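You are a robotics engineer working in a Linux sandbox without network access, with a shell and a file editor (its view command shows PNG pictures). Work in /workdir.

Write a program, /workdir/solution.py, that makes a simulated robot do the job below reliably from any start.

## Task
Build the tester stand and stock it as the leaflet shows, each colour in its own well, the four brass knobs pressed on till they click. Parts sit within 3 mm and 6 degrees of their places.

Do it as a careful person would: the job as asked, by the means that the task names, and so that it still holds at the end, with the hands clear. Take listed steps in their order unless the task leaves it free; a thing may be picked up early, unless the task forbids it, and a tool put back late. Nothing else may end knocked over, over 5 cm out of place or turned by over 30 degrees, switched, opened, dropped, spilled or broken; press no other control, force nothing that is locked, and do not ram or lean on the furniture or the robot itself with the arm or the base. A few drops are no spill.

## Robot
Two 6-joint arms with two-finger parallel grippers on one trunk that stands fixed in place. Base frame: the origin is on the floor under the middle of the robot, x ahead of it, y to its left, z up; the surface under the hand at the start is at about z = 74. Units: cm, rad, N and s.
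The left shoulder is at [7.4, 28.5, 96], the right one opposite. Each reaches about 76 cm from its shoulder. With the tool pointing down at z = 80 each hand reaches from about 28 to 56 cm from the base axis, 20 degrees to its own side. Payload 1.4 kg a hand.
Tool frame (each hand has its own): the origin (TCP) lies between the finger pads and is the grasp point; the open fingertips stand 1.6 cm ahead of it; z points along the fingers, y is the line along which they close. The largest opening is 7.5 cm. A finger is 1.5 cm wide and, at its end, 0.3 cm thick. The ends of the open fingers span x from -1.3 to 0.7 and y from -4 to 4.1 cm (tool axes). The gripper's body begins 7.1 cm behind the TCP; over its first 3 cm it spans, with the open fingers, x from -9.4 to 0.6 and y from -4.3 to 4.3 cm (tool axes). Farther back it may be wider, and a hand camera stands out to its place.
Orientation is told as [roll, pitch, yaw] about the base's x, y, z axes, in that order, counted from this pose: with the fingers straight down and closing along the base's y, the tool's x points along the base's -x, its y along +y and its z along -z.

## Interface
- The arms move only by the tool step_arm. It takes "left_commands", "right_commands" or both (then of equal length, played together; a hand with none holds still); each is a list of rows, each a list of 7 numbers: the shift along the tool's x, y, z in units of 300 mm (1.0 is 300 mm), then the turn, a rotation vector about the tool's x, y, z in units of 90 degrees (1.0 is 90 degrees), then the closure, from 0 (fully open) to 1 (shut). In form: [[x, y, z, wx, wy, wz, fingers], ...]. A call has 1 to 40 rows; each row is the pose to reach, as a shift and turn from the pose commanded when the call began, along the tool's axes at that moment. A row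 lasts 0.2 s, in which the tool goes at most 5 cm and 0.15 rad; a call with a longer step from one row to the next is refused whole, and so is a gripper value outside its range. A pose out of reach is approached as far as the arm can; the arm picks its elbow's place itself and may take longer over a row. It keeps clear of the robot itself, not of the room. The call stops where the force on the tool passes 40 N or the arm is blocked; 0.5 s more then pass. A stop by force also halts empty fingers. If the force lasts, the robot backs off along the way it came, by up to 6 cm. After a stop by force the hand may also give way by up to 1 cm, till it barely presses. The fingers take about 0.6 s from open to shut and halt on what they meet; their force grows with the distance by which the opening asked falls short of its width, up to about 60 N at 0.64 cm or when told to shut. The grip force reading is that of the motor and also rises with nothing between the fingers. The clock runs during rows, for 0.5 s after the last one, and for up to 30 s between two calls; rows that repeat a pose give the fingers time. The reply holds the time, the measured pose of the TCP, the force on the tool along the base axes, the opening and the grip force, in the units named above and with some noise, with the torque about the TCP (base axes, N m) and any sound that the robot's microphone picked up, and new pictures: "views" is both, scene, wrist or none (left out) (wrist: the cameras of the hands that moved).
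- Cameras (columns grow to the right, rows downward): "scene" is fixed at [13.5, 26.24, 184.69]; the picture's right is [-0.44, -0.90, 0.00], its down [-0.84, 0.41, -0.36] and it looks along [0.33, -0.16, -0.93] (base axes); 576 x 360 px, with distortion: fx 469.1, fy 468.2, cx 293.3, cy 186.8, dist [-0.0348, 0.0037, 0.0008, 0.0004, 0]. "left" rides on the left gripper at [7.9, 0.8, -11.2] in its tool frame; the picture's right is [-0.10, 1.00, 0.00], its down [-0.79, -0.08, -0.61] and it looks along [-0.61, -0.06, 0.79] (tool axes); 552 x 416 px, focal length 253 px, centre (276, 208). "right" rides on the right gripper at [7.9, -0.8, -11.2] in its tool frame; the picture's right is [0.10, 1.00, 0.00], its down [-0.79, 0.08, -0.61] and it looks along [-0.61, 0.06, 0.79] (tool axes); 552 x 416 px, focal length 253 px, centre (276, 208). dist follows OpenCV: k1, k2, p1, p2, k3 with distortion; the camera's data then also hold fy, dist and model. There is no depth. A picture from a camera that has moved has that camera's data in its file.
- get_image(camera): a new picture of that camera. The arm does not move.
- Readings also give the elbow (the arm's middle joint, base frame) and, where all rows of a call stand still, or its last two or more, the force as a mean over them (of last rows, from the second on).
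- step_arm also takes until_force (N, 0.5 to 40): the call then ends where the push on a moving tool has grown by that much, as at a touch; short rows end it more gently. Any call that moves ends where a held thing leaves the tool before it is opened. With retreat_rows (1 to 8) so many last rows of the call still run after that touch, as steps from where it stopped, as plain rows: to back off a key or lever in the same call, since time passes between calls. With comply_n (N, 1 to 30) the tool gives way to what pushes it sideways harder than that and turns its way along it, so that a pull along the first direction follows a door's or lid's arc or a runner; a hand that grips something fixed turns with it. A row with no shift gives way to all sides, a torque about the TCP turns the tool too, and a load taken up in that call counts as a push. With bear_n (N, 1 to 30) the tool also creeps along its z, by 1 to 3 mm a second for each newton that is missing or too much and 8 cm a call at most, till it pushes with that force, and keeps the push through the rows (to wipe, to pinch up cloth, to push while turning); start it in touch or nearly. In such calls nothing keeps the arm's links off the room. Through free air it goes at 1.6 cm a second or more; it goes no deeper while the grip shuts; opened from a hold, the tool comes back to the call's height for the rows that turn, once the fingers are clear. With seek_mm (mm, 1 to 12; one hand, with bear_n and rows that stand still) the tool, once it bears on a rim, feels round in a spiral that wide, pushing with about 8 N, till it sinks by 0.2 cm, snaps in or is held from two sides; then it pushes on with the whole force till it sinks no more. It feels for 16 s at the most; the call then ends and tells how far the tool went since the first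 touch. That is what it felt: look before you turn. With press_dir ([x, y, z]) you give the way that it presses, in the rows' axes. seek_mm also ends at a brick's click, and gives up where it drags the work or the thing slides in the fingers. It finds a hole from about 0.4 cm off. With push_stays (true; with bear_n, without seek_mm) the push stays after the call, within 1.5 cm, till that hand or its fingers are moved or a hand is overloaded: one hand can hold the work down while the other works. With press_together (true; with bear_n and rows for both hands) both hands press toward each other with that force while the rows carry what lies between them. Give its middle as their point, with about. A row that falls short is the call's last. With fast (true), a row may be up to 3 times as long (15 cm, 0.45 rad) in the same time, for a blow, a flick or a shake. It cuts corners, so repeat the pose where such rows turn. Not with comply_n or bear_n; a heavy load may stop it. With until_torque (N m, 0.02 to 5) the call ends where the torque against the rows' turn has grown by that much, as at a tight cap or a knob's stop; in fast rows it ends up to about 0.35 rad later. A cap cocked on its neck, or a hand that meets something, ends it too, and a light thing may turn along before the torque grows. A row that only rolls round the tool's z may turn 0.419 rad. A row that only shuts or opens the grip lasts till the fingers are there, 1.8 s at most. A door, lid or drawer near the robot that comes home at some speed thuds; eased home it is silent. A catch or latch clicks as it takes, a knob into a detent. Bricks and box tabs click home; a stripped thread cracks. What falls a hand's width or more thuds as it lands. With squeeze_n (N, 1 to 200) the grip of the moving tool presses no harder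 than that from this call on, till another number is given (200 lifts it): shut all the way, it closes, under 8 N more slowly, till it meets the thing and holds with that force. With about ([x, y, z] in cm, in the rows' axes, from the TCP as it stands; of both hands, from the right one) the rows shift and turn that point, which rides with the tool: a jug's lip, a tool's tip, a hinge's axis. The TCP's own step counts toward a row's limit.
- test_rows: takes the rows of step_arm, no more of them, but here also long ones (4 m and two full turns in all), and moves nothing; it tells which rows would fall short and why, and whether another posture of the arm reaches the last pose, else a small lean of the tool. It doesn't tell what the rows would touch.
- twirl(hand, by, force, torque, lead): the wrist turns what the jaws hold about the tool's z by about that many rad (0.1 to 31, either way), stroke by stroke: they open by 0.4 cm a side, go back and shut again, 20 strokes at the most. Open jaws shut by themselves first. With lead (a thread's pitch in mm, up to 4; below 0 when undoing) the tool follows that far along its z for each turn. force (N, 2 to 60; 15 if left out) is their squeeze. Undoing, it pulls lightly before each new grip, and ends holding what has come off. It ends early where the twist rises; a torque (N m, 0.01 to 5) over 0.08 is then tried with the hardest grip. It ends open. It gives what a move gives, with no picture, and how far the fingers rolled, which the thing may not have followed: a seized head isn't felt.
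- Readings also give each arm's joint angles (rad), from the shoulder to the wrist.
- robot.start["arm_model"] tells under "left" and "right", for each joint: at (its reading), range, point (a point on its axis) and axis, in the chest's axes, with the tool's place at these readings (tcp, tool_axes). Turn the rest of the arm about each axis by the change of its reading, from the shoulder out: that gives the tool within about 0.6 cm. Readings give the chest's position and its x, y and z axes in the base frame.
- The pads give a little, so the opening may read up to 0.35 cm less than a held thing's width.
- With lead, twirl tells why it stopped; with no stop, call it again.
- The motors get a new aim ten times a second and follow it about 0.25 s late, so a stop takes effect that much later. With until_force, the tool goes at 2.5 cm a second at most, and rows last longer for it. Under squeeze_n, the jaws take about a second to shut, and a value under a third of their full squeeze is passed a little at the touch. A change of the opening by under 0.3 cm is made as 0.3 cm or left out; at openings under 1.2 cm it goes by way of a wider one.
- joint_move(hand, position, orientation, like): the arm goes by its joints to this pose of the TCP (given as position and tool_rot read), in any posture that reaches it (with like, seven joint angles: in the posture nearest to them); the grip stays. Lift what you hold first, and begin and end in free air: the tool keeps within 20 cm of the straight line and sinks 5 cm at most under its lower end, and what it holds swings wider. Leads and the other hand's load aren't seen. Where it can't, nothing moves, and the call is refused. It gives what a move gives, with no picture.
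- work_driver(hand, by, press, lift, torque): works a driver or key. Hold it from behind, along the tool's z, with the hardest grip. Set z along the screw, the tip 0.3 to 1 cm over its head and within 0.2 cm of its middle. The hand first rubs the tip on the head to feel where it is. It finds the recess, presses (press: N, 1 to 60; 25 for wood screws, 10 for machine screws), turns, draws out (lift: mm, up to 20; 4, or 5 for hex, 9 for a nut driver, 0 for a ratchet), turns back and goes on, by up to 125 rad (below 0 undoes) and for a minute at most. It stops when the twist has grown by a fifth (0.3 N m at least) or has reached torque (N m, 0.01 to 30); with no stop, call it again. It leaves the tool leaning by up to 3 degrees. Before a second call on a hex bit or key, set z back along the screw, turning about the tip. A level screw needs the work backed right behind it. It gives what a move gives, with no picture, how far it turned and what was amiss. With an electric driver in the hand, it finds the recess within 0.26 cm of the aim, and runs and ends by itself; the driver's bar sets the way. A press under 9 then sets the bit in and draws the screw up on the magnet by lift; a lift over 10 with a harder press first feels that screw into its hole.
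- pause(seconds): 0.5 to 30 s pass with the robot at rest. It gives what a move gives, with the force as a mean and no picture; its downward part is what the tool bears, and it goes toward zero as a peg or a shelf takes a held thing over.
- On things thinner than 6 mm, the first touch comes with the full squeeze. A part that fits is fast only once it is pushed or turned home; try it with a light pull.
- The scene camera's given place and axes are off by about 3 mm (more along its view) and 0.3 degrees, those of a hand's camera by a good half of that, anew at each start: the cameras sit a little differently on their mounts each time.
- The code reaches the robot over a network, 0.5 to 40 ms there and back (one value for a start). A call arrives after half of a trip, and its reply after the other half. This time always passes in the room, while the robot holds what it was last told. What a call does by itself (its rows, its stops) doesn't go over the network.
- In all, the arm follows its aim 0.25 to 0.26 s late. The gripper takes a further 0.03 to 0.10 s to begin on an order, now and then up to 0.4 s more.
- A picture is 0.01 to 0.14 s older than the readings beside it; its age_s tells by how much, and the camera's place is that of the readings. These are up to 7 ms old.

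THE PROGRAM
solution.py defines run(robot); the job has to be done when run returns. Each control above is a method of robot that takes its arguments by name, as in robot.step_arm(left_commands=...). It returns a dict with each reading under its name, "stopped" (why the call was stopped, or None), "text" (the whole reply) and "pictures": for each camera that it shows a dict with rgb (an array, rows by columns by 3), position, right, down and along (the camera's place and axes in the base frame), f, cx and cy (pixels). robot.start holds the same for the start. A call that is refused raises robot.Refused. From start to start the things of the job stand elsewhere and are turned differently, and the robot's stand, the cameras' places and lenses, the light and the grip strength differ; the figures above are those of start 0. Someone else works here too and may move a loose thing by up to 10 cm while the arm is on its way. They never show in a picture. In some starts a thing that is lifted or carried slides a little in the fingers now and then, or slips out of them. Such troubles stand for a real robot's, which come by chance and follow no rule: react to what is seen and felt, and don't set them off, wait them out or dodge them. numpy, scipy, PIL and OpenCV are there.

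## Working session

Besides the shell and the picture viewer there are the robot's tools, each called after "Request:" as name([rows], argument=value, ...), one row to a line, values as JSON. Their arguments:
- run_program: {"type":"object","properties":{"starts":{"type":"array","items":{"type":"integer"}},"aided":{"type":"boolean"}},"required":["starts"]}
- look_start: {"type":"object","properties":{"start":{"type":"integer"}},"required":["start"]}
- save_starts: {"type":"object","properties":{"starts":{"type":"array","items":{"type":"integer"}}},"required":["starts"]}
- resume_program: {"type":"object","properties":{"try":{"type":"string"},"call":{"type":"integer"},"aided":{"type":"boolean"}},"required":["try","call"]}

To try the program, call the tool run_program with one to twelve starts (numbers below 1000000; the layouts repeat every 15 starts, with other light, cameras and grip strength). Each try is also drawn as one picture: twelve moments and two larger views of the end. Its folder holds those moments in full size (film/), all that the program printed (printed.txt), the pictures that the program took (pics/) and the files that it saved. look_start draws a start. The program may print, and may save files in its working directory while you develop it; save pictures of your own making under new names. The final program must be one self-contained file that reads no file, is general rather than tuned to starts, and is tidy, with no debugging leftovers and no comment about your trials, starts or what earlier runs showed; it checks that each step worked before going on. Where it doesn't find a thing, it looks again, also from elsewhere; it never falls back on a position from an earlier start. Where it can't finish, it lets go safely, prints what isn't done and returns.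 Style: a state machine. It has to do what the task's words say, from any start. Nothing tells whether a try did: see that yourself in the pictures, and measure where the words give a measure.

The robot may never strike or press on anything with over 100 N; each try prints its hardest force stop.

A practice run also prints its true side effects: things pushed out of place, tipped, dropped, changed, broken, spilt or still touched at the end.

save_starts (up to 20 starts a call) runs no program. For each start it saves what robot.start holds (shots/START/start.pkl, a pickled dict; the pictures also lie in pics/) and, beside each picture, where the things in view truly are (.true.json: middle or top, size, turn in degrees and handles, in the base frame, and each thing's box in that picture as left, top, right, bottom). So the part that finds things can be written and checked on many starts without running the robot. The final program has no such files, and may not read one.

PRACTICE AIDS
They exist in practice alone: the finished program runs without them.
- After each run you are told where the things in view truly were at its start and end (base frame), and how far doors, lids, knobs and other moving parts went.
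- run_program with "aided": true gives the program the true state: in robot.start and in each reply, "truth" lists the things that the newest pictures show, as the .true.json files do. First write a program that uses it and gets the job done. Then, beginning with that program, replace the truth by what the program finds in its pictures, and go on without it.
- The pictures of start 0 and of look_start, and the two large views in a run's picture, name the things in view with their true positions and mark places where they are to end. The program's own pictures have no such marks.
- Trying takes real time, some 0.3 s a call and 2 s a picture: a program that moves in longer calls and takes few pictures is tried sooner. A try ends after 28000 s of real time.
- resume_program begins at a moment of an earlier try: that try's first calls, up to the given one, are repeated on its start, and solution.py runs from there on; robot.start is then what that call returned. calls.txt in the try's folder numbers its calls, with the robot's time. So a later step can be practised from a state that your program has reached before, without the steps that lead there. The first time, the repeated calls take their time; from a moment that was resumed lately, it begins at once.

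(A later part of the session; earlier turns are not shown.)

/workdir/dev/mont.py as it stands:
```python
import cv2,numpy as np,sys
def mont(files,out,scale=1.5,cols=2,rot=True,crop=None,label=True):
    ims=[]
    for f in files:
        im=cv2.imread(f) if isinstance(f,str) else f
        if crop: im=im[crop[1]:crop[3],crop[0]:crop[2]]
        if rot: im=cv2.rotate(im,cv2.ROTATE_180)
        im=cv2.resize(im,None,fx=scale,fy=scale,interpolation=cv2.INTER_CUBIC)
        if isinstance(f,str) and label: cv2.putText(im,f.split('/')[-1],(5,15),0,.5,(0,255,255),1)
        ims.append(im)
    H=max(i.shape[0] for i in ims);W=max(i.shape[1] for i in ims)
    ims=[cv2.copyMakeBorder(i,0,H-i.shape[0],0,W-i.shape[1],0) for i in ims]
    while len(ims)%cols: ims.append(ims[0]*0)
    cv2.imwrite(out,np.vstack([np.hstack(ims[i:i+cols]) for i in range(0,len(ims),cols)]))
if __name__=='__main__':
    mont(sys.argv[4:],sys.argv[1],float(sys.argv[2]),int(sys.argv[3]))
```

View /workdir/tmp/a.png

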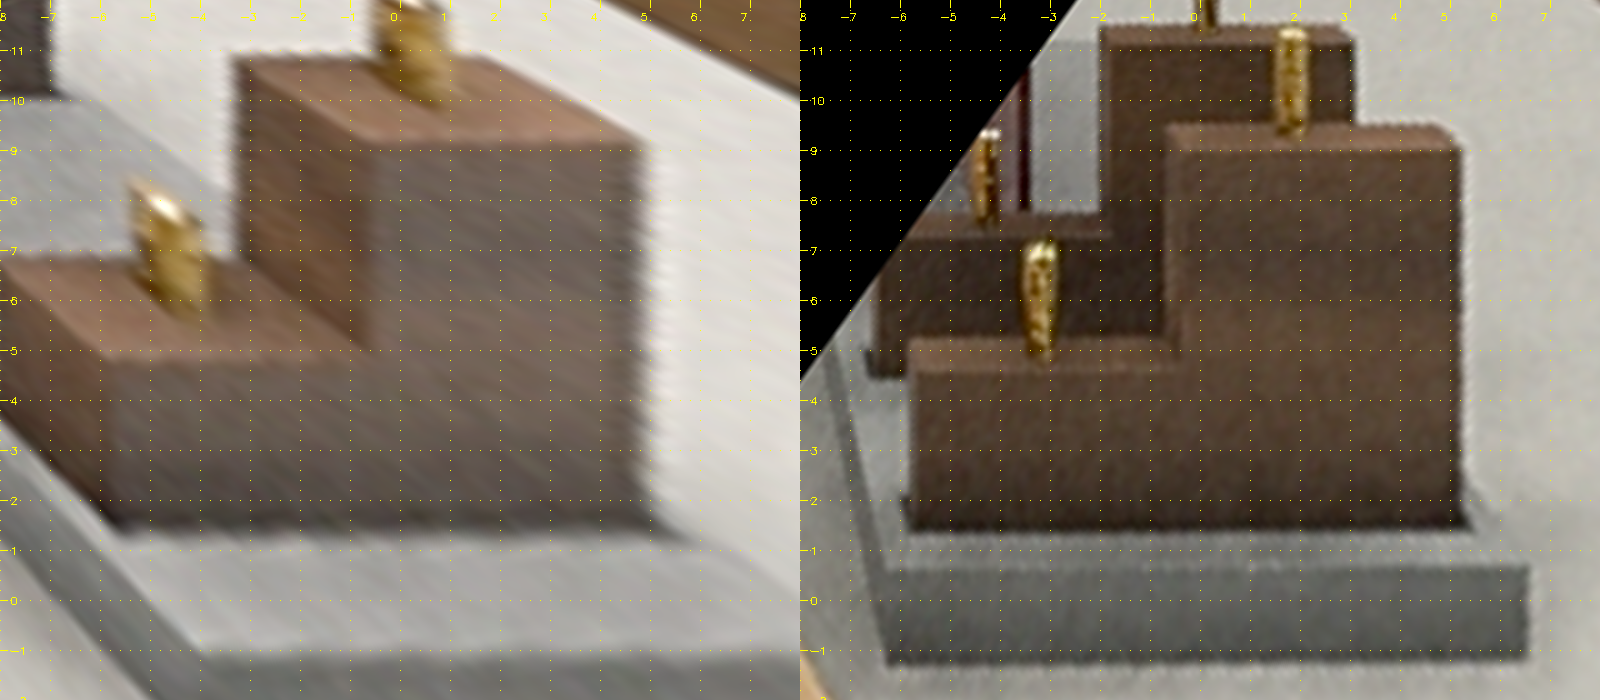

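```bash
cd /workdir && ls -la . src dev runs tmp | head -120
```

```text
.:
total 48
drwxr-xr-x  9 agent agent 4096 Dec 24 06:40 .
drwxr-xr-x 22 root  root  4096 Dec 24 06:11 ..
drwxr-xr-x  2 agent agent 4096 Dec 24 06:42 dev
drwxr-xr-x  2 agent agent 4096 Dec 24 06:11 pics
drwxr-xr-x  9 agent agent 4096 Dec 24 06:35 runs
drwxr-xr-x 17 agent agent 4096 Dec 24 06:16 shots
-rw-r--r--  1 agent agent 5223 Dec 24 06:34 solution.py
drwxr-xr-x  2 agent agent 4096 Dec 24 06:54 src
drwxr-xr-x  3 agent agent 4096 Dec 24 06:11 start0
drwxr-xr-x  2 agent agent 4096 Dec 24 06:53 tmp

dev:
total 36
drwxr-xr-x 2 agent agent 4096 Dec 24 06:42 .
drwxr-xr-x 9 agent agent 4096 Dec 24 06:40 ..
-rw-r--r-- 1 agent agent 2524 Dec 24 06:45 S.py
-rw-r--r-- 1 agent agent 1773 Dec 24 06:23 arm1.py
-rw-r--r-- 1 agent agent 1587 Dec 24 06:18 base0.py
-rw-r--r-- 1 agent agent 2166 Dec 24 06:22 kin.py
-rw-r--r-- 1 agent agent  496 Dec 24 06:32 lm.py
-rw-r--r-- 1 agent agent  861 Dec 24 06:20 mont.py
-rw-r--r-- 1 agent agent 3923 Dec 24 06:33 vis0.py

runs:
total 36
drwxr-xr-x 9 agent agent 4096 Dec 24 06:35 .
drwxr-xr-x 9 agent agent 4096 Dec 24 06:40 ..
drwxr-xr-x 3 agent agent 4096 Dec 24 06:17 002_start1
drwxr-xr-x 4 agent agent 4096 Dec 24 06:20 003_start0
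drwxr-xr-x 4 agent agent 4096 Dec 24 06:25 004_start0
drwxr-xr-x 4 agent agent 4096 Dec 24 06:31 005_start0
drwxr-xr-x 4 agent agent 4096 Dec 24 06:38 006_start0
drwxr-xr-x 4 agent agent 4096 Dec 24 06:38 006_start1
drwxr-xr-x 4 agent agent 4096 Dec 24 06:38 006_start2

src:
total 36
drwxr-xr-x 2 agent agent  4096 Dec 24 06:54 .
drwxr-xr-x 9 agent agent  4096 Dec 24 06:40 ..
-rw-r--r-- 1 agent agent  1778 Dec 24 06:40 10_geom.py
-rw-r--r-- 1 agent agent  2779 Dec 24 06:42 20_kin.py
-rw-r--r-- 1 agent agent  4004 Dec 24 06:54 30_shapes.py
-rw-r--r-- 1 agent agent   428 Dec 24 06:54 32_parts.py
-rw-r--r-- 1 agent agent 10801 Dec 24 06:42 40_vision.py

tmp:
total 12112
drwxr-xr-x 2 agent agent    4096 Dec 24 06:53 .
drwxr-xr-x 9 agent agent    4096 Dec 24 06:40 ..
-rw-r--r-- 1 agent agent  916883 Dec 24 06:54 a.png
-rw-r--r-- 1 agent agent 1551670 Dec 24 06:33 b.png
-rw-r--r-- 1 agent agent     814 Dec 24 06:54 b.py
-rw-r--r-- 1 agent agent  277011 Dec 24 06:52 cal.pkl
-rw-r--r-- 1 agent agent    1309 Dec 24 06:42 cal1.py
-rw-r--r-- 1 agent agent    2296 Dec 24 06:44 cal2.py
-rw-r--r-- 1 agent agent     727 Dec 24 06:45 cal3.py
-rw-r--r-- 1 agent agent    2502 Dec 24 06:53 cal4.py
-rw-r--r-- 1 agent agent     749 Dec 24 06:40 gr.py
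-rw-r--r-- 1 agent agent     676 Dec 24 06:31 k.py
-rw-r--r-- 1 agent agent    1109 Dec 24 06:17 lay.py
-rw-r--r-- 1 agent agent 2493718 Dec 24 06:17 m0.png
-rw-r--r-- 1 agent agent 2640917 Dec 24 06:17 m1.png
-rw-r--r-- 1 agent agent 2528201 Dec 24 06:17 m2.png
-rw-r--r-- 1 agent agent 1928597 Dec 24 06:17 m3.png
-rw-r--r-- 1 agent agent     563 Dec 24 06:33 mask.py
-rw-r--r-- 1 agent agent    2625 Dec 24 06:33 mask_left.png
-rw-r--r-- 1 agent agent    2934 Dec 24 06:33 mask_right.png
-rw-r--r-- 1 agent agent    1307 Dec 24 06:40 tri.py
```

```bash
cd /workdir && cat src/10_geom.py src/20_kin.py src/30_shapes.py src/32_parts.py
```

```text
import cv2
import numpy as np
from scipy.spatial.transform import Rotation

TABLE = 74.0
UP = np.array([0.0, 0.0, 1.0])
rad = np.radians
norm = np.linalg.norm


# ---------------------------------------------------------------- rigid motions

def rot_x(a):
    c, s = np.cos(a), np.sin(a)
    return np.array([[1, 0, 0], [0, c, -s], [0, s, c]])


def rot_y(a):
    c, s = np.cos(a), np.sin(a)
    return np.array([[c, 0, s], [0, 1, 0], [-s, 0, c]])


def rot_z(a):
    c, s = np.cos(a), np.sin(a)
    return np.array([[c, -s, 0], [s, c, 0], [0, 0, 1]])


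def rot(vector):
    return cv2.Rodrigues(np.asarray(vector, float))[0]


def rotvec(R):
    return Rotation.from_matrix(R).as_rotvec()


def frame(R=None, p=(0, 0, 0)):
    T = np.eye(4)
    T[:3, 3] = p
    if R is not None:
        T[:3, :3] = R
    return T


def shift(x=0.0, y=0.0, z=0.0):
    return frame(p=(x, y, z))


def flat(x, y, yaw=0.0, z=TABLE):
    return frame(rot_z(yaw), (x, y, z))


def inv(T):
    return frame(T[:3, :3].T, -T[:3, :3].T @ T[:3, 3])


def apply(T, points):
    return np.asarray(points, float) @ T[:3, :3].T + T[:3, 3]


def twist(x):
    """The motion made of a shift x[:3] and a rotation vector x[3:]."""
    return frame(rot(x[3:]), x[:3])


def untwist(T):
    return np.r_[T[:3, 3], rotvec(T[:3, :3])]


def skew(v):
    return np.array([[0, -v[2], v[1]], [v[2], 0, -v[0]], [-v[1], v[0], 0]])


def adjoint(T):
    """Carries a small twist from T's own axes into its parent's."""
    A = np.zeros((6, 6))
    A[:3, :3] = A[3:, 3:] = T[:3, :3]
    A[:3, 3:] = skew(T[:3, 3]) @ T[:3, :3]
    return A


def yaw_of(T):
    return np.arctan2(T[1, 0], T[0, 0])


def tilt_of(T):
    return np.arccos(np.clip(T[2, 2], -1, 1))


def wrap(a):
    return (a + np.pi) % (2 * np.pi) - np.pi


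# ---------------------------------------------------------------- arm kinematics
# Joints: swing, shoulder, elbow, wrist pitch, wrist bend, roll; the same signs on both arms.

TOOL_DOWN = np.diag([-1.0, 1.0, -1.0])
SHOULDER = {"left": np.array([6.0, 30.0, 96.0]), "right": np.array([6.0, -30.0, 96.0])}
MIRROR = {"left": 1.0, "right": -1.0}
UPPER_ARM, FOREARM, WRIST_LINK = 26.4, np.array([24.5, 0.0, 6.0]), 7.4
WRIST_IN_TOOL = np.array([-4.4, 0.0, -16.63])
JOINT_LOW = np.array([-2.5, -1.535, 0.245, -1.535, -1.535, -2.059])
JOINT_HIGH = np.array([2.5, 2.059, 3.054, 1.535, 1.535, 2.059])


def linkage(side, q):
    """The tool's pose, and each joint's point and axis."""
    R1 = rot_z(q[0])
    R2 = R1 @ rot_y(q[1])
    R3 = R2 @ rot_y(q[2] - np.pi / 2)
    R4 = R3 @ rot_y(q[3] - np.pi / 2)
    R5 = R4 @ rot_x(-q[4])
    R6 = R5 @ rot_z(-q[5]) @ TOOL_DOWN
    shoulder = SHOULDER[side] + 2.0 * R1[:, 0]
    elbow = shoulder + UPPER_ARM * R2[:, 2]
    pitch = elbow + R3 @ FOREARM
    wrist = pitch - WRIST_LINK * R4[:, 2]
    points = np.array([SHOULDER[side], shoulder, elbow, pitch, wrist, wrist])
    axes = np.array([UP, R1[:, 1], R1[:, 1], R1[:, 1], -R4[:, 0], -R5[:, 2]])
    return frame(R6, wrist - R6 @ WRIST_IN_TOOL), points, axes


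def forward(side, q):
    return linkage(side, q)[0]


def jacobian(side, q, point):
    """How a point that rides on the tool shifts (rows 0 to 2) and turns (3 to 5) with each joint."""
    _, points, axes = linkage(side, q)
    return np.vstack([np.cross(axes, point - points).T, axes.T])


def inverse(side, T):
    """The joints for a tool pose, and how many cm the arm could stretch beyond it."""
    wrist = apply(T, WRIST_IN_TOOL) - SHOULDER[side]
    swing = np.arctan2(wrist[1], wrist[0])
    along = rot_z(-swing) @ T[:3, 2]
    bend = -np.arcsin(np.clip(along[1], -1, 1))
    lean = np.arctan2(-along[0], -along[2])
    out = np.hypot(wrist[0], wrist[1]) - 2.0 + WRIST_LINK * np.sin(lean)
    up = wrist[2] + WRIST_LINK * np.cos(lean)
    span, forearm = np.hypot(out, up), norm(FOREARM)
    fold = np.arccos(np.clip((span ** 2 - UPPER_ARM ** 2 - forearm ** 2) / (2 * UPPER_ARM * forearm), -1, 1))
    elbow = fold + np.arctan2(FOREARM[2], FOREARM[0])
    shoulder = np.arctan2(out, up) - np.arctan2(forearm * np.sin(fold), UPPER_ARM + forearm * np.cos(fold))
    rest = (rot_z(swing) @ rot_y(lean) @ rot_x(-bend)).T @ T[:3, :3] @ TOOL_DOWN
    q = np.array([swing, shoulder, elbow, lean - shoulder - elbow + np.pi, bend, -np.arctan2(rest[1, 0], rest[0, 0])])
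    return q, UPPER_ARM + forearm - span


def tool_pose(position, yaw=0.0, pitch=0.0, roll=0.0):
    """Fingers down, then leant forward by pitch and turned to face yaw."""
    return frame(rot_z(yaw) @ rot_y(-pitch) @ rot_x(roll) @ TOOL_DOWN, position)


# ---------------------------------------------------------------- shapes of the things

def line(a, b, step=0.5):
    """Samples along a straight edge: rows of point and direction."""
    a, b = np.array(a, float), np.array(b, float)
    length = norm(b - a)
    trim = min(0.2, length / 3)
    at = np.linspace(trim, length - trim, max(2, int(length / step)))
    along = (b - a) / length
    return np.hstack([a + at[:, None] * along, np.tile(along, (len(at), 1))])


def outline(corners, step=0.5):
    return np.vstack([line(a, b, step) for a, b in zip(corners, corners[1:] + corners[:1])])


def oblong(x, y, z, half_x, half_y, step=0.5):
    return outline([(x + i * half_x, y + j * half_y, z) for i, j in ((-1, -1), (1, -1), (1, 1), (-1, 1))], step)


def ring(x, y, z, radius, count=20):
    a = np.arange(count) * 2 * np.pi / count
    return np.c_[x + radius * np.cos(a), y + radius * np.sin(a), z + 0 * a, -np.sin(a), np.cos(a), 0 * a]


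def block(half_x, half_y, top, bottom=0.0, step=0.5):
    uprights = [line((x, y, bottom), (x, y, top), step) for x in (-half_x, half_x) for y in (-half_y, half_y)]
    return np.vstack([oblong(0, 0, z, half_x, half_y, step) for z in (bottom, top)] + uprights)


class Shape:
    """Edges to look for, and solids that hide and obstruct, about the middle of a thing's underside.

    boxes: (x0, y0, z0, x1, y1, z1). rods: upright cylinders (x, y, radius, z0, z1).
    flanks: stretches of rod (the same five numbers) whose two sides show as edges.
    """

    def __init__(self, edges=(), boxes=(), rods=(), flanks=()):
        self.edges = np.vstack(edges) if len(edges) else np.zeros((0, 6))
        self.boxes = np.array(boxes, float).reshape(-1, 6)
        self.rods = np.array(rods, float).reshape(-1, 5)
        self.flanks = np.array(flanks, float).reshape(-1, 5)

    def edges_from(self, eye):
        found = [self.edges]
        for x, y, radius, z0, z1 in self.flanks:
            to_eye = eye[:2] - (x, y)
            turn = np.arccos(min(1.0, radius / norm(to_eye)))
            for a in np.arctan2(to_eye[1], to_eye[0]) + np.array([turn, -turn]):
                px, py = x + radius * np.cos(a), y + radius * np.sin(a)
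                found.append(line((px, py, z0 - 0.1), (px, py, z1 + 0.1), 0.15))
        return np.vstack(found)

    def hides(self, points, eye, inset=0.06):
        ray = points - eye
        ray[np.abs(ray) < 1e-9] = 1e-9
        hidden = np.zeros(len(points), bool)
        for box in self.boxes:
            a, b = (box[:3] + inset - eye) / ray, (box[3:] - inset - eye) / ray
            enter, leave = np.minimum(a, b).max(1), np.maximum(a, b).min(1)
            hidden |= (enter < leave) & (enter < 1) & (leave > 0)
        for x, y, radius, z0, z1 in self.rods:
            start = eye[:2] - (x, y)
            a, b = (ray[:, :2] ** 2).sum(1), ray[:, :2] @ start
            root = np.sqrt(np.maximum(b * b - a * (start @ start - (radius - inset) ** 2), 0))
            low, high = (z0 + inset - eye[2]) / ray[:, 2], (z1 - inset - eye[2]) / ray[:, 2]
            enter = np.maximum((-b - root) / a, np.minimum(low, high))
            leave = np.minimum((-b + root) / a, np.maximum(low, high))
            hidden |= (enter < leave) & (enter < 1) & (leave > 0)
        return hidden

    def distance(self, points):
        """How far each point is from the solids; below zero inside."""
        least = np.full(len(points), np.inf)
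        for box in self.boxes:
            gap = np.maximum(box[:3] - points, points - box[3:])
            least = np.minimum(least, norm(np.maximum(gap, 0), axis=1) + np.minimum(gap.max(1), 0))
        for x, y, radius, z0, z1 in self.rods:
            gap = np.c_[norm(points[:, :2] - (x, y), axis=1) - radius, np.maximum(z0 - points[:, 2], points[:, 2] - z1)]
            least = np.minimum(least, norm(np.maximum(gap, 0), axis=1) + np.minimum(gap.max(1), 0))
        return least


def slab(half_x, half_y, height):
    return -half_x, -half_y, 0, half_x, half_y, height


BASE_TOP = 2.4
SLOT_X, SLOT_Y = 3.0, 12.5
FRONT_ROW_X, JAR_Y, HOLDER_YS = -6.6, 9.0, (2.0, -2.0, -6.0, -10.0)
BASE = Shape([block(9.8, 15.0, BASE_TOP, 0.3), ring(FRONT_ROW_X, JAR_Y, BASE_TOP - 0.05, 2.19, 24)]
             + [oblong(SLOT_X, y, BASE_TOP - 0.03, 5.57, 0.67) for y in (SLOT_Y, -SLOT_Y)]
             + [ring(FRONT_ROW_X, y, BASE_TOP - 0.04, 0.31, 8) for y in HOLDER_YS],
             [slab(9.8, 15.0, BASE_TOP)])
```

```bash
cd /workdir && cat src/40_vision.py dev/S.py dev/arm1.py dev/lm.py
```

```text
# ---------------------------------------------------------------- pictures

CAMERA_PLACE = np.array([7.9, 0.8, -11.2])
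CAMERA_AXES = np.array([[-0.096, 0.9954, 0.001], [-0.786, -0.076, -0.6135], [-0.6107, -0.059, 0.7897]])
FINGER = np.array([(0.65, 0.0, 1.3), (0.65, 0.3, 1.3), (-0.7, 0.0, 1.5), (-0.7, 0.3, 1.5), (0.65, 0.7, -1.6), (-3.1, 0.0, -1.6),
                   (0.65, 2.4, -5.2), (-5.2, 0.0, -3.9), (0.65, 2.4, -7.1), (0.65, 0.0, -7.1), (-5.2, 0.0, -7.1)])


def nominal_mount(side):
    m = MIRROR[side]
    axes = CAMERA_AXES * [1, m, 1] * np.array([m, 1, 1])[:, None]
    return frame(Rotation.from_matrix(axes.T).as_matrix(), CAMERA_PLACE * [1, m, 1])


class Picture:
    """A hand camera's picture with the best guess of the camera's pose and that guess's covariance."""

    def __init__(self, data, pose, covariance):
        self.rgb = np.ascontiguousarray(data["rgb"])
        self.focal = data["f"]
        self.centre = np.array([data["cx"] - 0.5, data["cy"] - 0.5])
        self.pose, self.covariance = pose, covariance
        self.size = np.array(self.rgb.shape[1::-1])
        self.blocked = np.zeros(self.rgb.shape[:2], np.uint8)
        white = np.percentile(self.rgb[:self.size[1] // 2:4, ::4], 90, axis=(0, 1))
        self.colour = self.rgb.astype(np.float32) / white.astype(np.float32)
        self.smooth = cv2.GaussianBlur(self.colour ** 0.8, (0, 0), 0.6)
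        self.responses = {}

    def pixels(self, in_camera):
        return in_camera[..., :2] / np.maximum(in_camera[..., 2:], 0.5) * self.focal + self.centre

    def block_out(self, in_camera, margin):
        hull = cv2.convexHull(np.clip(self.pixels(in_camera), -5000, 5000).round().astype(np.int32))
        cv2.fillConvexPoly(self.blocked, hull, 1)
        cv2.polylines(self.blocked, [hull], True, 1, 2 * margin + 1)

    def block_gripper(self, mount, width, side):
        to_camera = inv(mount)
        for sign in (1, -1):
            finger = (FINGER + [0, width / 2, 0]) * [1, sign, 1]
            for part in (finger[:6], finger[4:]):
                self.block_out(apply(to_camera, part), 4)
        body = [(0.7, y, z) for y in (-6.5, 6.5) for z in (-6.7, -11.0)]
        self.block_out(apply(to_camera, body), 4)

    def shows(self, pixels):
        inside = ((pixels > 3) & (pixels < self.size - 4)).all(-1)
        index = np.clip(pixels.round().astype(int), 0, self.size - 1)
        return inside & (self.blocked[index[..., 1], index[..., 0]] == 0)

    def response(self, reach):
        """For eight directions, the strength of the best edge across it within reach pixels."""
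        if reach not in self.responses:
            gx, gy = (cv2.Sobel(self.smooth, cv2.CV_32F, *order) / 8 for order in ((1, 0), (0, 1)))
            xx, xy, yy = (gx * gx).sum(2), (gx * gy).sum(2), (gy * gy).sum(2)
            strength = np.minimum(np.sqrt(xx + yy) / 0.08, 1) * (self.blocked == 0)
            direction = np.arctan2(2 * xy, xx - yy)
            disc = cv2.getStructuringElement(cv2.MORPH_ELLIPSE, (2 * reach + 1, 2 * reach + 1))
            maps = [strength * np.maximum(np.cos(direction - k * np.pi / 4), 0) ** 2 for k in range(8)]
            self.responses[reach] = np.array([cv2.GaussianBlur(cv2.dilate(m, disc), (0, 0), reach / 2) for m in maps])
        return self.responses[reach]

    def nearest_edges(self, pixels, normals, reach):
        """Along each normal, the offset of the likeliest edge within reach pixels, and how clear it is (0 to 1)."""
        offsets = np.arange(-reach - 1.5, reach + 1.6, 0.5)
        tangents = normals[:, ::-1] * (1, -1)
        profile = 0
        for aside in (-1, 0, 1):
            at = (pixels[:, None] + offsets[:, None] * normals[:, None] + aside * tangents[:, None]).astype(np.float32)
            profile = profile + cv2.remap(self.smooth, at[..., 0], at[..., 1], cv2.INTER_LINEAR, borderMode=cv2.BORDER_REPLICATE) / 3
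        slope = norm(profile[:, 2:] - profile[:, :-2], axis=2)
        before, here, after, offsets = slope[:, :-2], slope[:, 1:-1], slope[:, 2:], offsets[2:-2]
        merit = np.sqrt(here) * ((here >= before) & (here >= after)) * np.exp(-0.5 * (offsets / reach) ** 2)
        best = np.arange(len(pixels)), merit.argmax(1)
        fine = 0.25 * (before[best] - after[best]) / np.minimum(before[best] - 2 * here[best] + after[best], -1e-9)
        clarity = np.clip((here[best] - 0.015) / 0.06, 0, 1) * (merit[best] > 0)
        return offsets[best[1]] + np.clip(fine, -0.5, 0.5), clarity


class Fit:
    """Matches the edges of things that move as one to a picture.

    The unknowns are a twist of the camera and a twist of the first thing, each in its own axes,
    and each is held to zero by its covariance.
    """

    def __init__(self, picture, group, covariance, others=(), camera_covariance=None):
        self.picture = picture
        self.origin = group[0].pose
        self.group = [(t.shape, inv(self.origin) @ t.pose) for t in group]
        self.solids = self.group + [(t.shape, inv(self.origin) @ t.pose) for t in others if t not in group]
        self.prior = np.eye(12) * 1e-10
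        self.prior[:6, :6] += picture.covariance if camera_covariance is None else camera_covariance
        self.prior[6:, 6:] += covariance
        self.guess = inv(picture.pose) @ self.origin
        self.x = np.zeros(12)
        self.spread = self.prior
        self.share = self.count = self.support = 0

    def relative(self, x):
        return inv(twist(x[:6])) @ self.guess @ twist(x[6:])

    def visible_edges(self, x):
        eye = inv(self.relative(x))[:3, 3]
        edges = []
        for shape, T in self.group:
            own = shape.edges_from(apply(inv(T), eye))
            edges.append(np.hstack([apply(T, own[:, :3]), own[:, 3:] @ T[:3, :3].T]))
        edges = np.vstack(edges)
        for shape, T in self.solids:
            back = inv(T)
            edges = edges[~shape.hides(apply(back, edges[:, :3]), apply(back, eye))]
        return edges

    def project(self, T, edges):
        points = apply(T, edges[:, :3])
        pixels = self.picture.pixels(points)
        along = self.picture.pixels(points + 0.01 * edges[:, 3:] @ T[:3, :3].T) - pixels
        along /= norm(along, axis=1, keepdims=True) + 1e-12
        return points, pixels, along[:, ::-1] * (-1, 1)

    def refine(self, x, reaches, edges):
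        picture, information = self.picture, np.linalg.inv(self.prior)
        spread, misses, clarity = self.prior, np.zeros(0), np.zeros(0)
        for reach in reaches:
            points, pixels, normals = self.project(self.relative(x), edges)
            seen = picture.shows(pixels) & (points[:, 2] > 1)
            if seen.sum() < 6:
                return x, spread, np.zeros(0), np.zeros(0)
            own, normals = edges[seen, :3], normals[seen]
            offsets, clarity = picture.nearest_edges(pixels[seen], normals, reach)
            targets = pixels[seen] + offsets[:, None] * normals
            for _ in range(4):
                T = self.relative(x)
                points = apply(T, own)
                misses = ((targets - picture.pixels(points)) * normals).sum(1)
                pull = np.c_[normals, -(normals * points[:, :2]).sum(1) / points[:, 2]] * picture.focal / points[:, 2:]
                own_pull = pull @ T[:3, :3]
                J = np.c_[-pull, -np.cross(points, pull), own_pull, np.cross(own, own_pull)]
                weights = clarity / (1 + (misses / (0.25 * reach)) ** 2) / (0.4 * reach) ** 2
                spread = np.linalg.inv(J.T @ (J * weights[:, None]) + information)
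                x = x + spread @ (J.T @ (weights * misses) - information @ x)
        return x, spread, misses, clarity

    def candidates(self, edges, draws, keep):
        """Random twists under which the edges fall best on edges of the picture."""
        edges = edges[::max(1, len(edges) // 120)]
        rng = np.random.default_rng(0)
        xs = rng.multivariate_normal(np.zeros(12), self.prior, draws, method="eigh")
        points, pixels, normals = self.project(self.guess, edges)
        own = edges[:, :3] + xs[:, None, 6:9] + np.cross(xs[:, None, 9:], edges[:, :3])
        moved = apply(self.guess, own)
        moved = moved - xs[:, None, :3] - np.cross(xs[:, None, 3:6], moved)
        at = self.picture.pixels(moved)
        seen = self.picture.shows(at)
        index = np.clip(at.round().astype(int), 0, self.picture.size - 1)
        bins = np.round(np.arctan2(normals[:, 1], normals[:, 0]) * 8 / np.pi).astype(int) % 8
        scores = np.where(seen, self.picture.response(3)[bins, index[..., 1], index[..., 0]] - 0.3, 0).sum(1)
        chosen = []
        for i in np.argsort(-scores)[:200]:
            if all(np.abs(at[i] - at[k]).mean() > 2.5 for k in chosen):
                chosen.append(i)
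            if len(chosen) == keep:
                break
        return xs[chosen]

    def run(self, search=0):
        """Fits, from the guess alone or also from the best of so many random twists."""
        edges = self.visible_edges(self.x)
        starts = [np.zeros(12)] + (list(self.candidates(edges, search, 6)) if search and len(edges) else [])
        information, best = np.linalg.inv(self.prior), -np.inf
        for x in starts:
            x, _, misses, clarity = self.refine(x, (7, 4, 2.5), edges)
            merit = (clarity * np.exp(-0.5 * (misses / 0.6) ** 2) - 0.25).sum() - 0.5 * x @ information @ x
            if merit > best:
                best, self.x = merit, x
        self.edges = self.visible_edges(self.x)
        self.x, self.spread, misses, clarity = self.refine(self.x, (2.5, 1.5, 1.5), self.edges)
        self.count = len(misses)
        self.support = int(((np.abs(misses) < 0.8) & (clarity > 0.1)).sum())
        self.share = self.support / max(self.count, 1)
        self.surprise = np.sqrt(self.x @ information @ self.x)
        self.camera, self.pose = self.picture.pose @ twist(self.x[:6]), self.origin @ twist(self.x[6:])
        return self


class Thing:
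    """A thing whose place is kept relative to what carries it."""

    def __init__(self, name, shape, place=None, carrier=None):
        self.name, self.shape, self.place, self.carrier = name, shape, place, carrier

    @property
    def pose(self):
        return self.place if self.carrier is None else self.carrier.pose @ self.place

    def move_to(self, pose):
        self.place = pose if self.carrier is None else inv(self.carrier.pose) @ pose

    def put_on(self, carrier, place=None):
        pose = self.pose
        self.carrier, self.place = carrier, place
        if place is None:
            self.move_to(pose)


def spreads(shifts, turns):
    """A twist's covariance from standard deviations in cm and degrees."""
    return np.diag(np.r_[np.broadcast_to(shifts, 3), rad(np.broadcast_to(turns, 3))] ** 2)
import glob,sys,pickle,time
sys.path.insert(0,'/workdir/dev')
exec(compile(''.join(open(f).read() for f in sorted(glob.glob('/workdir/src/*.py'))),'all','exec'))
from mont import mont
np.set_printoptions(precision=2,suppress=True,linewidth=170)
def read_pose(r,side): return frame(Rotation.from_euler('xyz',r[side+'_tool_rot']).as_matrix()@TOOL_DOWN,r[side+'_position'])
def cam_pose(d): return frame(Rotation.from_matrix(np.array([d['right'],d['down'],d['along']]).T).as_matrix(),d['position'])
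def qcov(side,q,cam,sig):
    J=jacobian(side,q,cam[:3,3]); J=np.vstack([cam[:3,:3].T@J[:3],cam[:3,:3].T@J[3:]]); return J@np.diag(np.broadcast_to(sig,6)**2)@J.T
def draw(fits,k=2):
    pic=fits[0].picture; im=cv2.resize(cv2.cvtColor(pic.rgb,cv2.COLOR_RGB2BGR),None,fx=k,fy=k,interpolation=cv2.INTER_CUBIC)
    for f in fits:
        P,px,n=f.project(f.relative(f.x),f.edges); s=pic.shows(px)
        if not s.any(): continue
        o,c=pic.nearest_edges(px[s],n[s],1.5)
        for q,oo,cc in zip(px[s],o,c): cv2.circle(im,tuple(((q+.5)*k-.5).round().astype(int)),1,(0,255,0) if abs(oo)<.8 and cc>.1 else (0,0,255),-1)
    return im
def truth_pose(t,z=None): return flat(t['centre'][0],t['centre'][1],rad(t['yaw']+90),t['foot_top_z'][0] if z is None else z)
def rectify(pic,Trel,o,du,dv,w,h,k=60,ticks=.5):
    # plane through o (object frame); picture right = du, up = dv; spans +-w, +-h
    U,V=np.meshgrid(np.arange(-w,w,1/k),np.arange(h,-h,-1/k)); o,du,dv=map(np.array,(o,du,dv))
    uv=pic.pixels(apply(Trel,o+U[...,None]*du+V[...,None]*dv)).astype(np.float32)
    im=cv2.remap(cv2.cvtColor((255*(pic.rgb/255.)**.75).astype(np.uint8),cv2.COLOR_RGB2BGR),uv[...,0],uv[...,1],cv2.INTER_CUBIC)
    u0,v0=o@du,o@dv
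    for u in np.arange(np.ceil((u0-w)/ticks)*ticks,u0+w,ticks):
        c=int(round((u-u0+w)*k)); im[:8,c:c+1]=(0,255,255); im[::10,c:c+1]=(0,255,255); cv2.putText(im,'%g'%round(u*du.sum(),2),(c-10,20),0,.35,(0,255,255))
    for v in np.arange(np.ceil((v0-h)/ticks)*ticks,v0+h,ticks):
        r=int(round((v0+h-v)*k)); im[r:r+1,:8]=(0,255,255); im[r:r+1,::10]=(0,255,255); cv2.putText(im,'%g'%round(v,2),(10,r+4),0,.35,(0,255,255))
    return im
def load(run): return pickle.load(open(f'/workdir/runs/{run}/log.pkl','rb'))
def rawpic(l,sig=[.01,.015,.02,.03,.03,.04]):
    side=l['side'];d=l['r']['pictures'][side];cam=cam_pose(d);q=inverse(side,read_pose(l['r'],side))[0]
    pic=Picture(d,cam,qcov(side,q,cam,sig)+spreads(.2,.3)); pic.block_gripper(nominal_mount(side),l['r'][side+'_width'],side); return pic
import pickle,time
LOG=[]
def slim(r): return {k:v for k,v in r.items() if k not in('truth','text')}
class Arm:
    def __init__(s,robot,side):
        s.r=robot; s.side=side; s.take(robot.start); s.cu=s.u.copy(); s.g=0.
    def take(s,r):
        s.last=r; s.p=np.array(r[s.side+'_position'],float); s.R=rpy(r[s.side+'_tool_rot']); s.u=ik(s.p,s.R,s.side)[0]
        s.F=np.array(r[s.side+'_contact_force']); s.T=np.array(r[s.side+'_wrist_torque'])
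    def log(s,tag,r): LOG.append(dict(tag=tag,side=s.side,r=slim(r),cu=s.cu.copy(),u=s.u.copy(),truth=r.get('truth') if r.get('pictures') else None))
    def path(s,us,g=None,tag='',**kw):
        g=s.g if g is None else g
        p0,R0_=fk(s.cu,s.side); rows=[]
        for u in us:
            p,R=fk(u,s.side); rows.append([float(x) for x in [*(R0_.T@(p-p0)/30),*(logR(R0_.T@R)/(np.pi/2)),g]])
        r=s.r.step_arm(**{s.side+'_commands':rows},**kw); s.cu=np.array(us[-1]); s.g=g; s.take(r); s.log(tag,r)
        ex=[k+str(r[k]) for k in r if 'reach' in k or 'sound' in k]
        if ex or r['stopped']: print('!!',tag,ex,r['stopped'])
        return r
    def gou(s,u,g=None,hold=0,step=3.,**kw):
        (p0,Ra),(p1,Rb)=fk(s.cu,s.side),fk(u,s.side)
        n=max(1,int(np.ceil(max(np.linalg.norm(p1-p0)/step,np.abs(u-s.cu).max()/.09,np.linalg.norm(logR(Ra.T@Rb))/.1))))
        return s.path([s.cu+(u-s.cu)*(i+1)/n for i in range(n)]+[u]*hold,g,**kw)
    def go(s,p,R,**kw):
        p=np.array(p,float); assert ok(p,R,s.side,.02,.3),(p,ik(p,R,s.side))
        return s.gou(ik(p,R,s.side)[0],**kw)
    def pause(s,t,tag=''):
        r=s.r.pause(seconds=t); s.take(r); s.log(tag,r); return r
    def look(s,tag=''):
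        return s.path([s.cu]*2,tag=tag,views='wrist')
def save(): pickle.dump(LOG,open('log.pkl','wb'))
import sys,pickle,cv2
sys.path.insert(0,'/workdir/dev')
from mont import mont
# lm.py run out scale cols idx... [crop x0,y0,x1,y1]
LOG=pickle.load(open(f'/workdir/runs/{sys.argv[1]}/log.pkl','rb'))
ims=[]
for a in sys.argv[5:]:
    k,*c=a.split(':'); l=LOG[int(k)]; im=cv2.cvtColor(list(l['r']['pictures'].values())[0]['rgb'],cv2.COLOR_RGB2BGR)
    if c: x0,y0,x1,y1=map(int,c[0].split(',')); im=im[y0:y1,x0:x1]
    ims.append(im.copy())
mont(ims,sys.argv[2],float(sys.argv[3]),int(sys.argv[4]))
```

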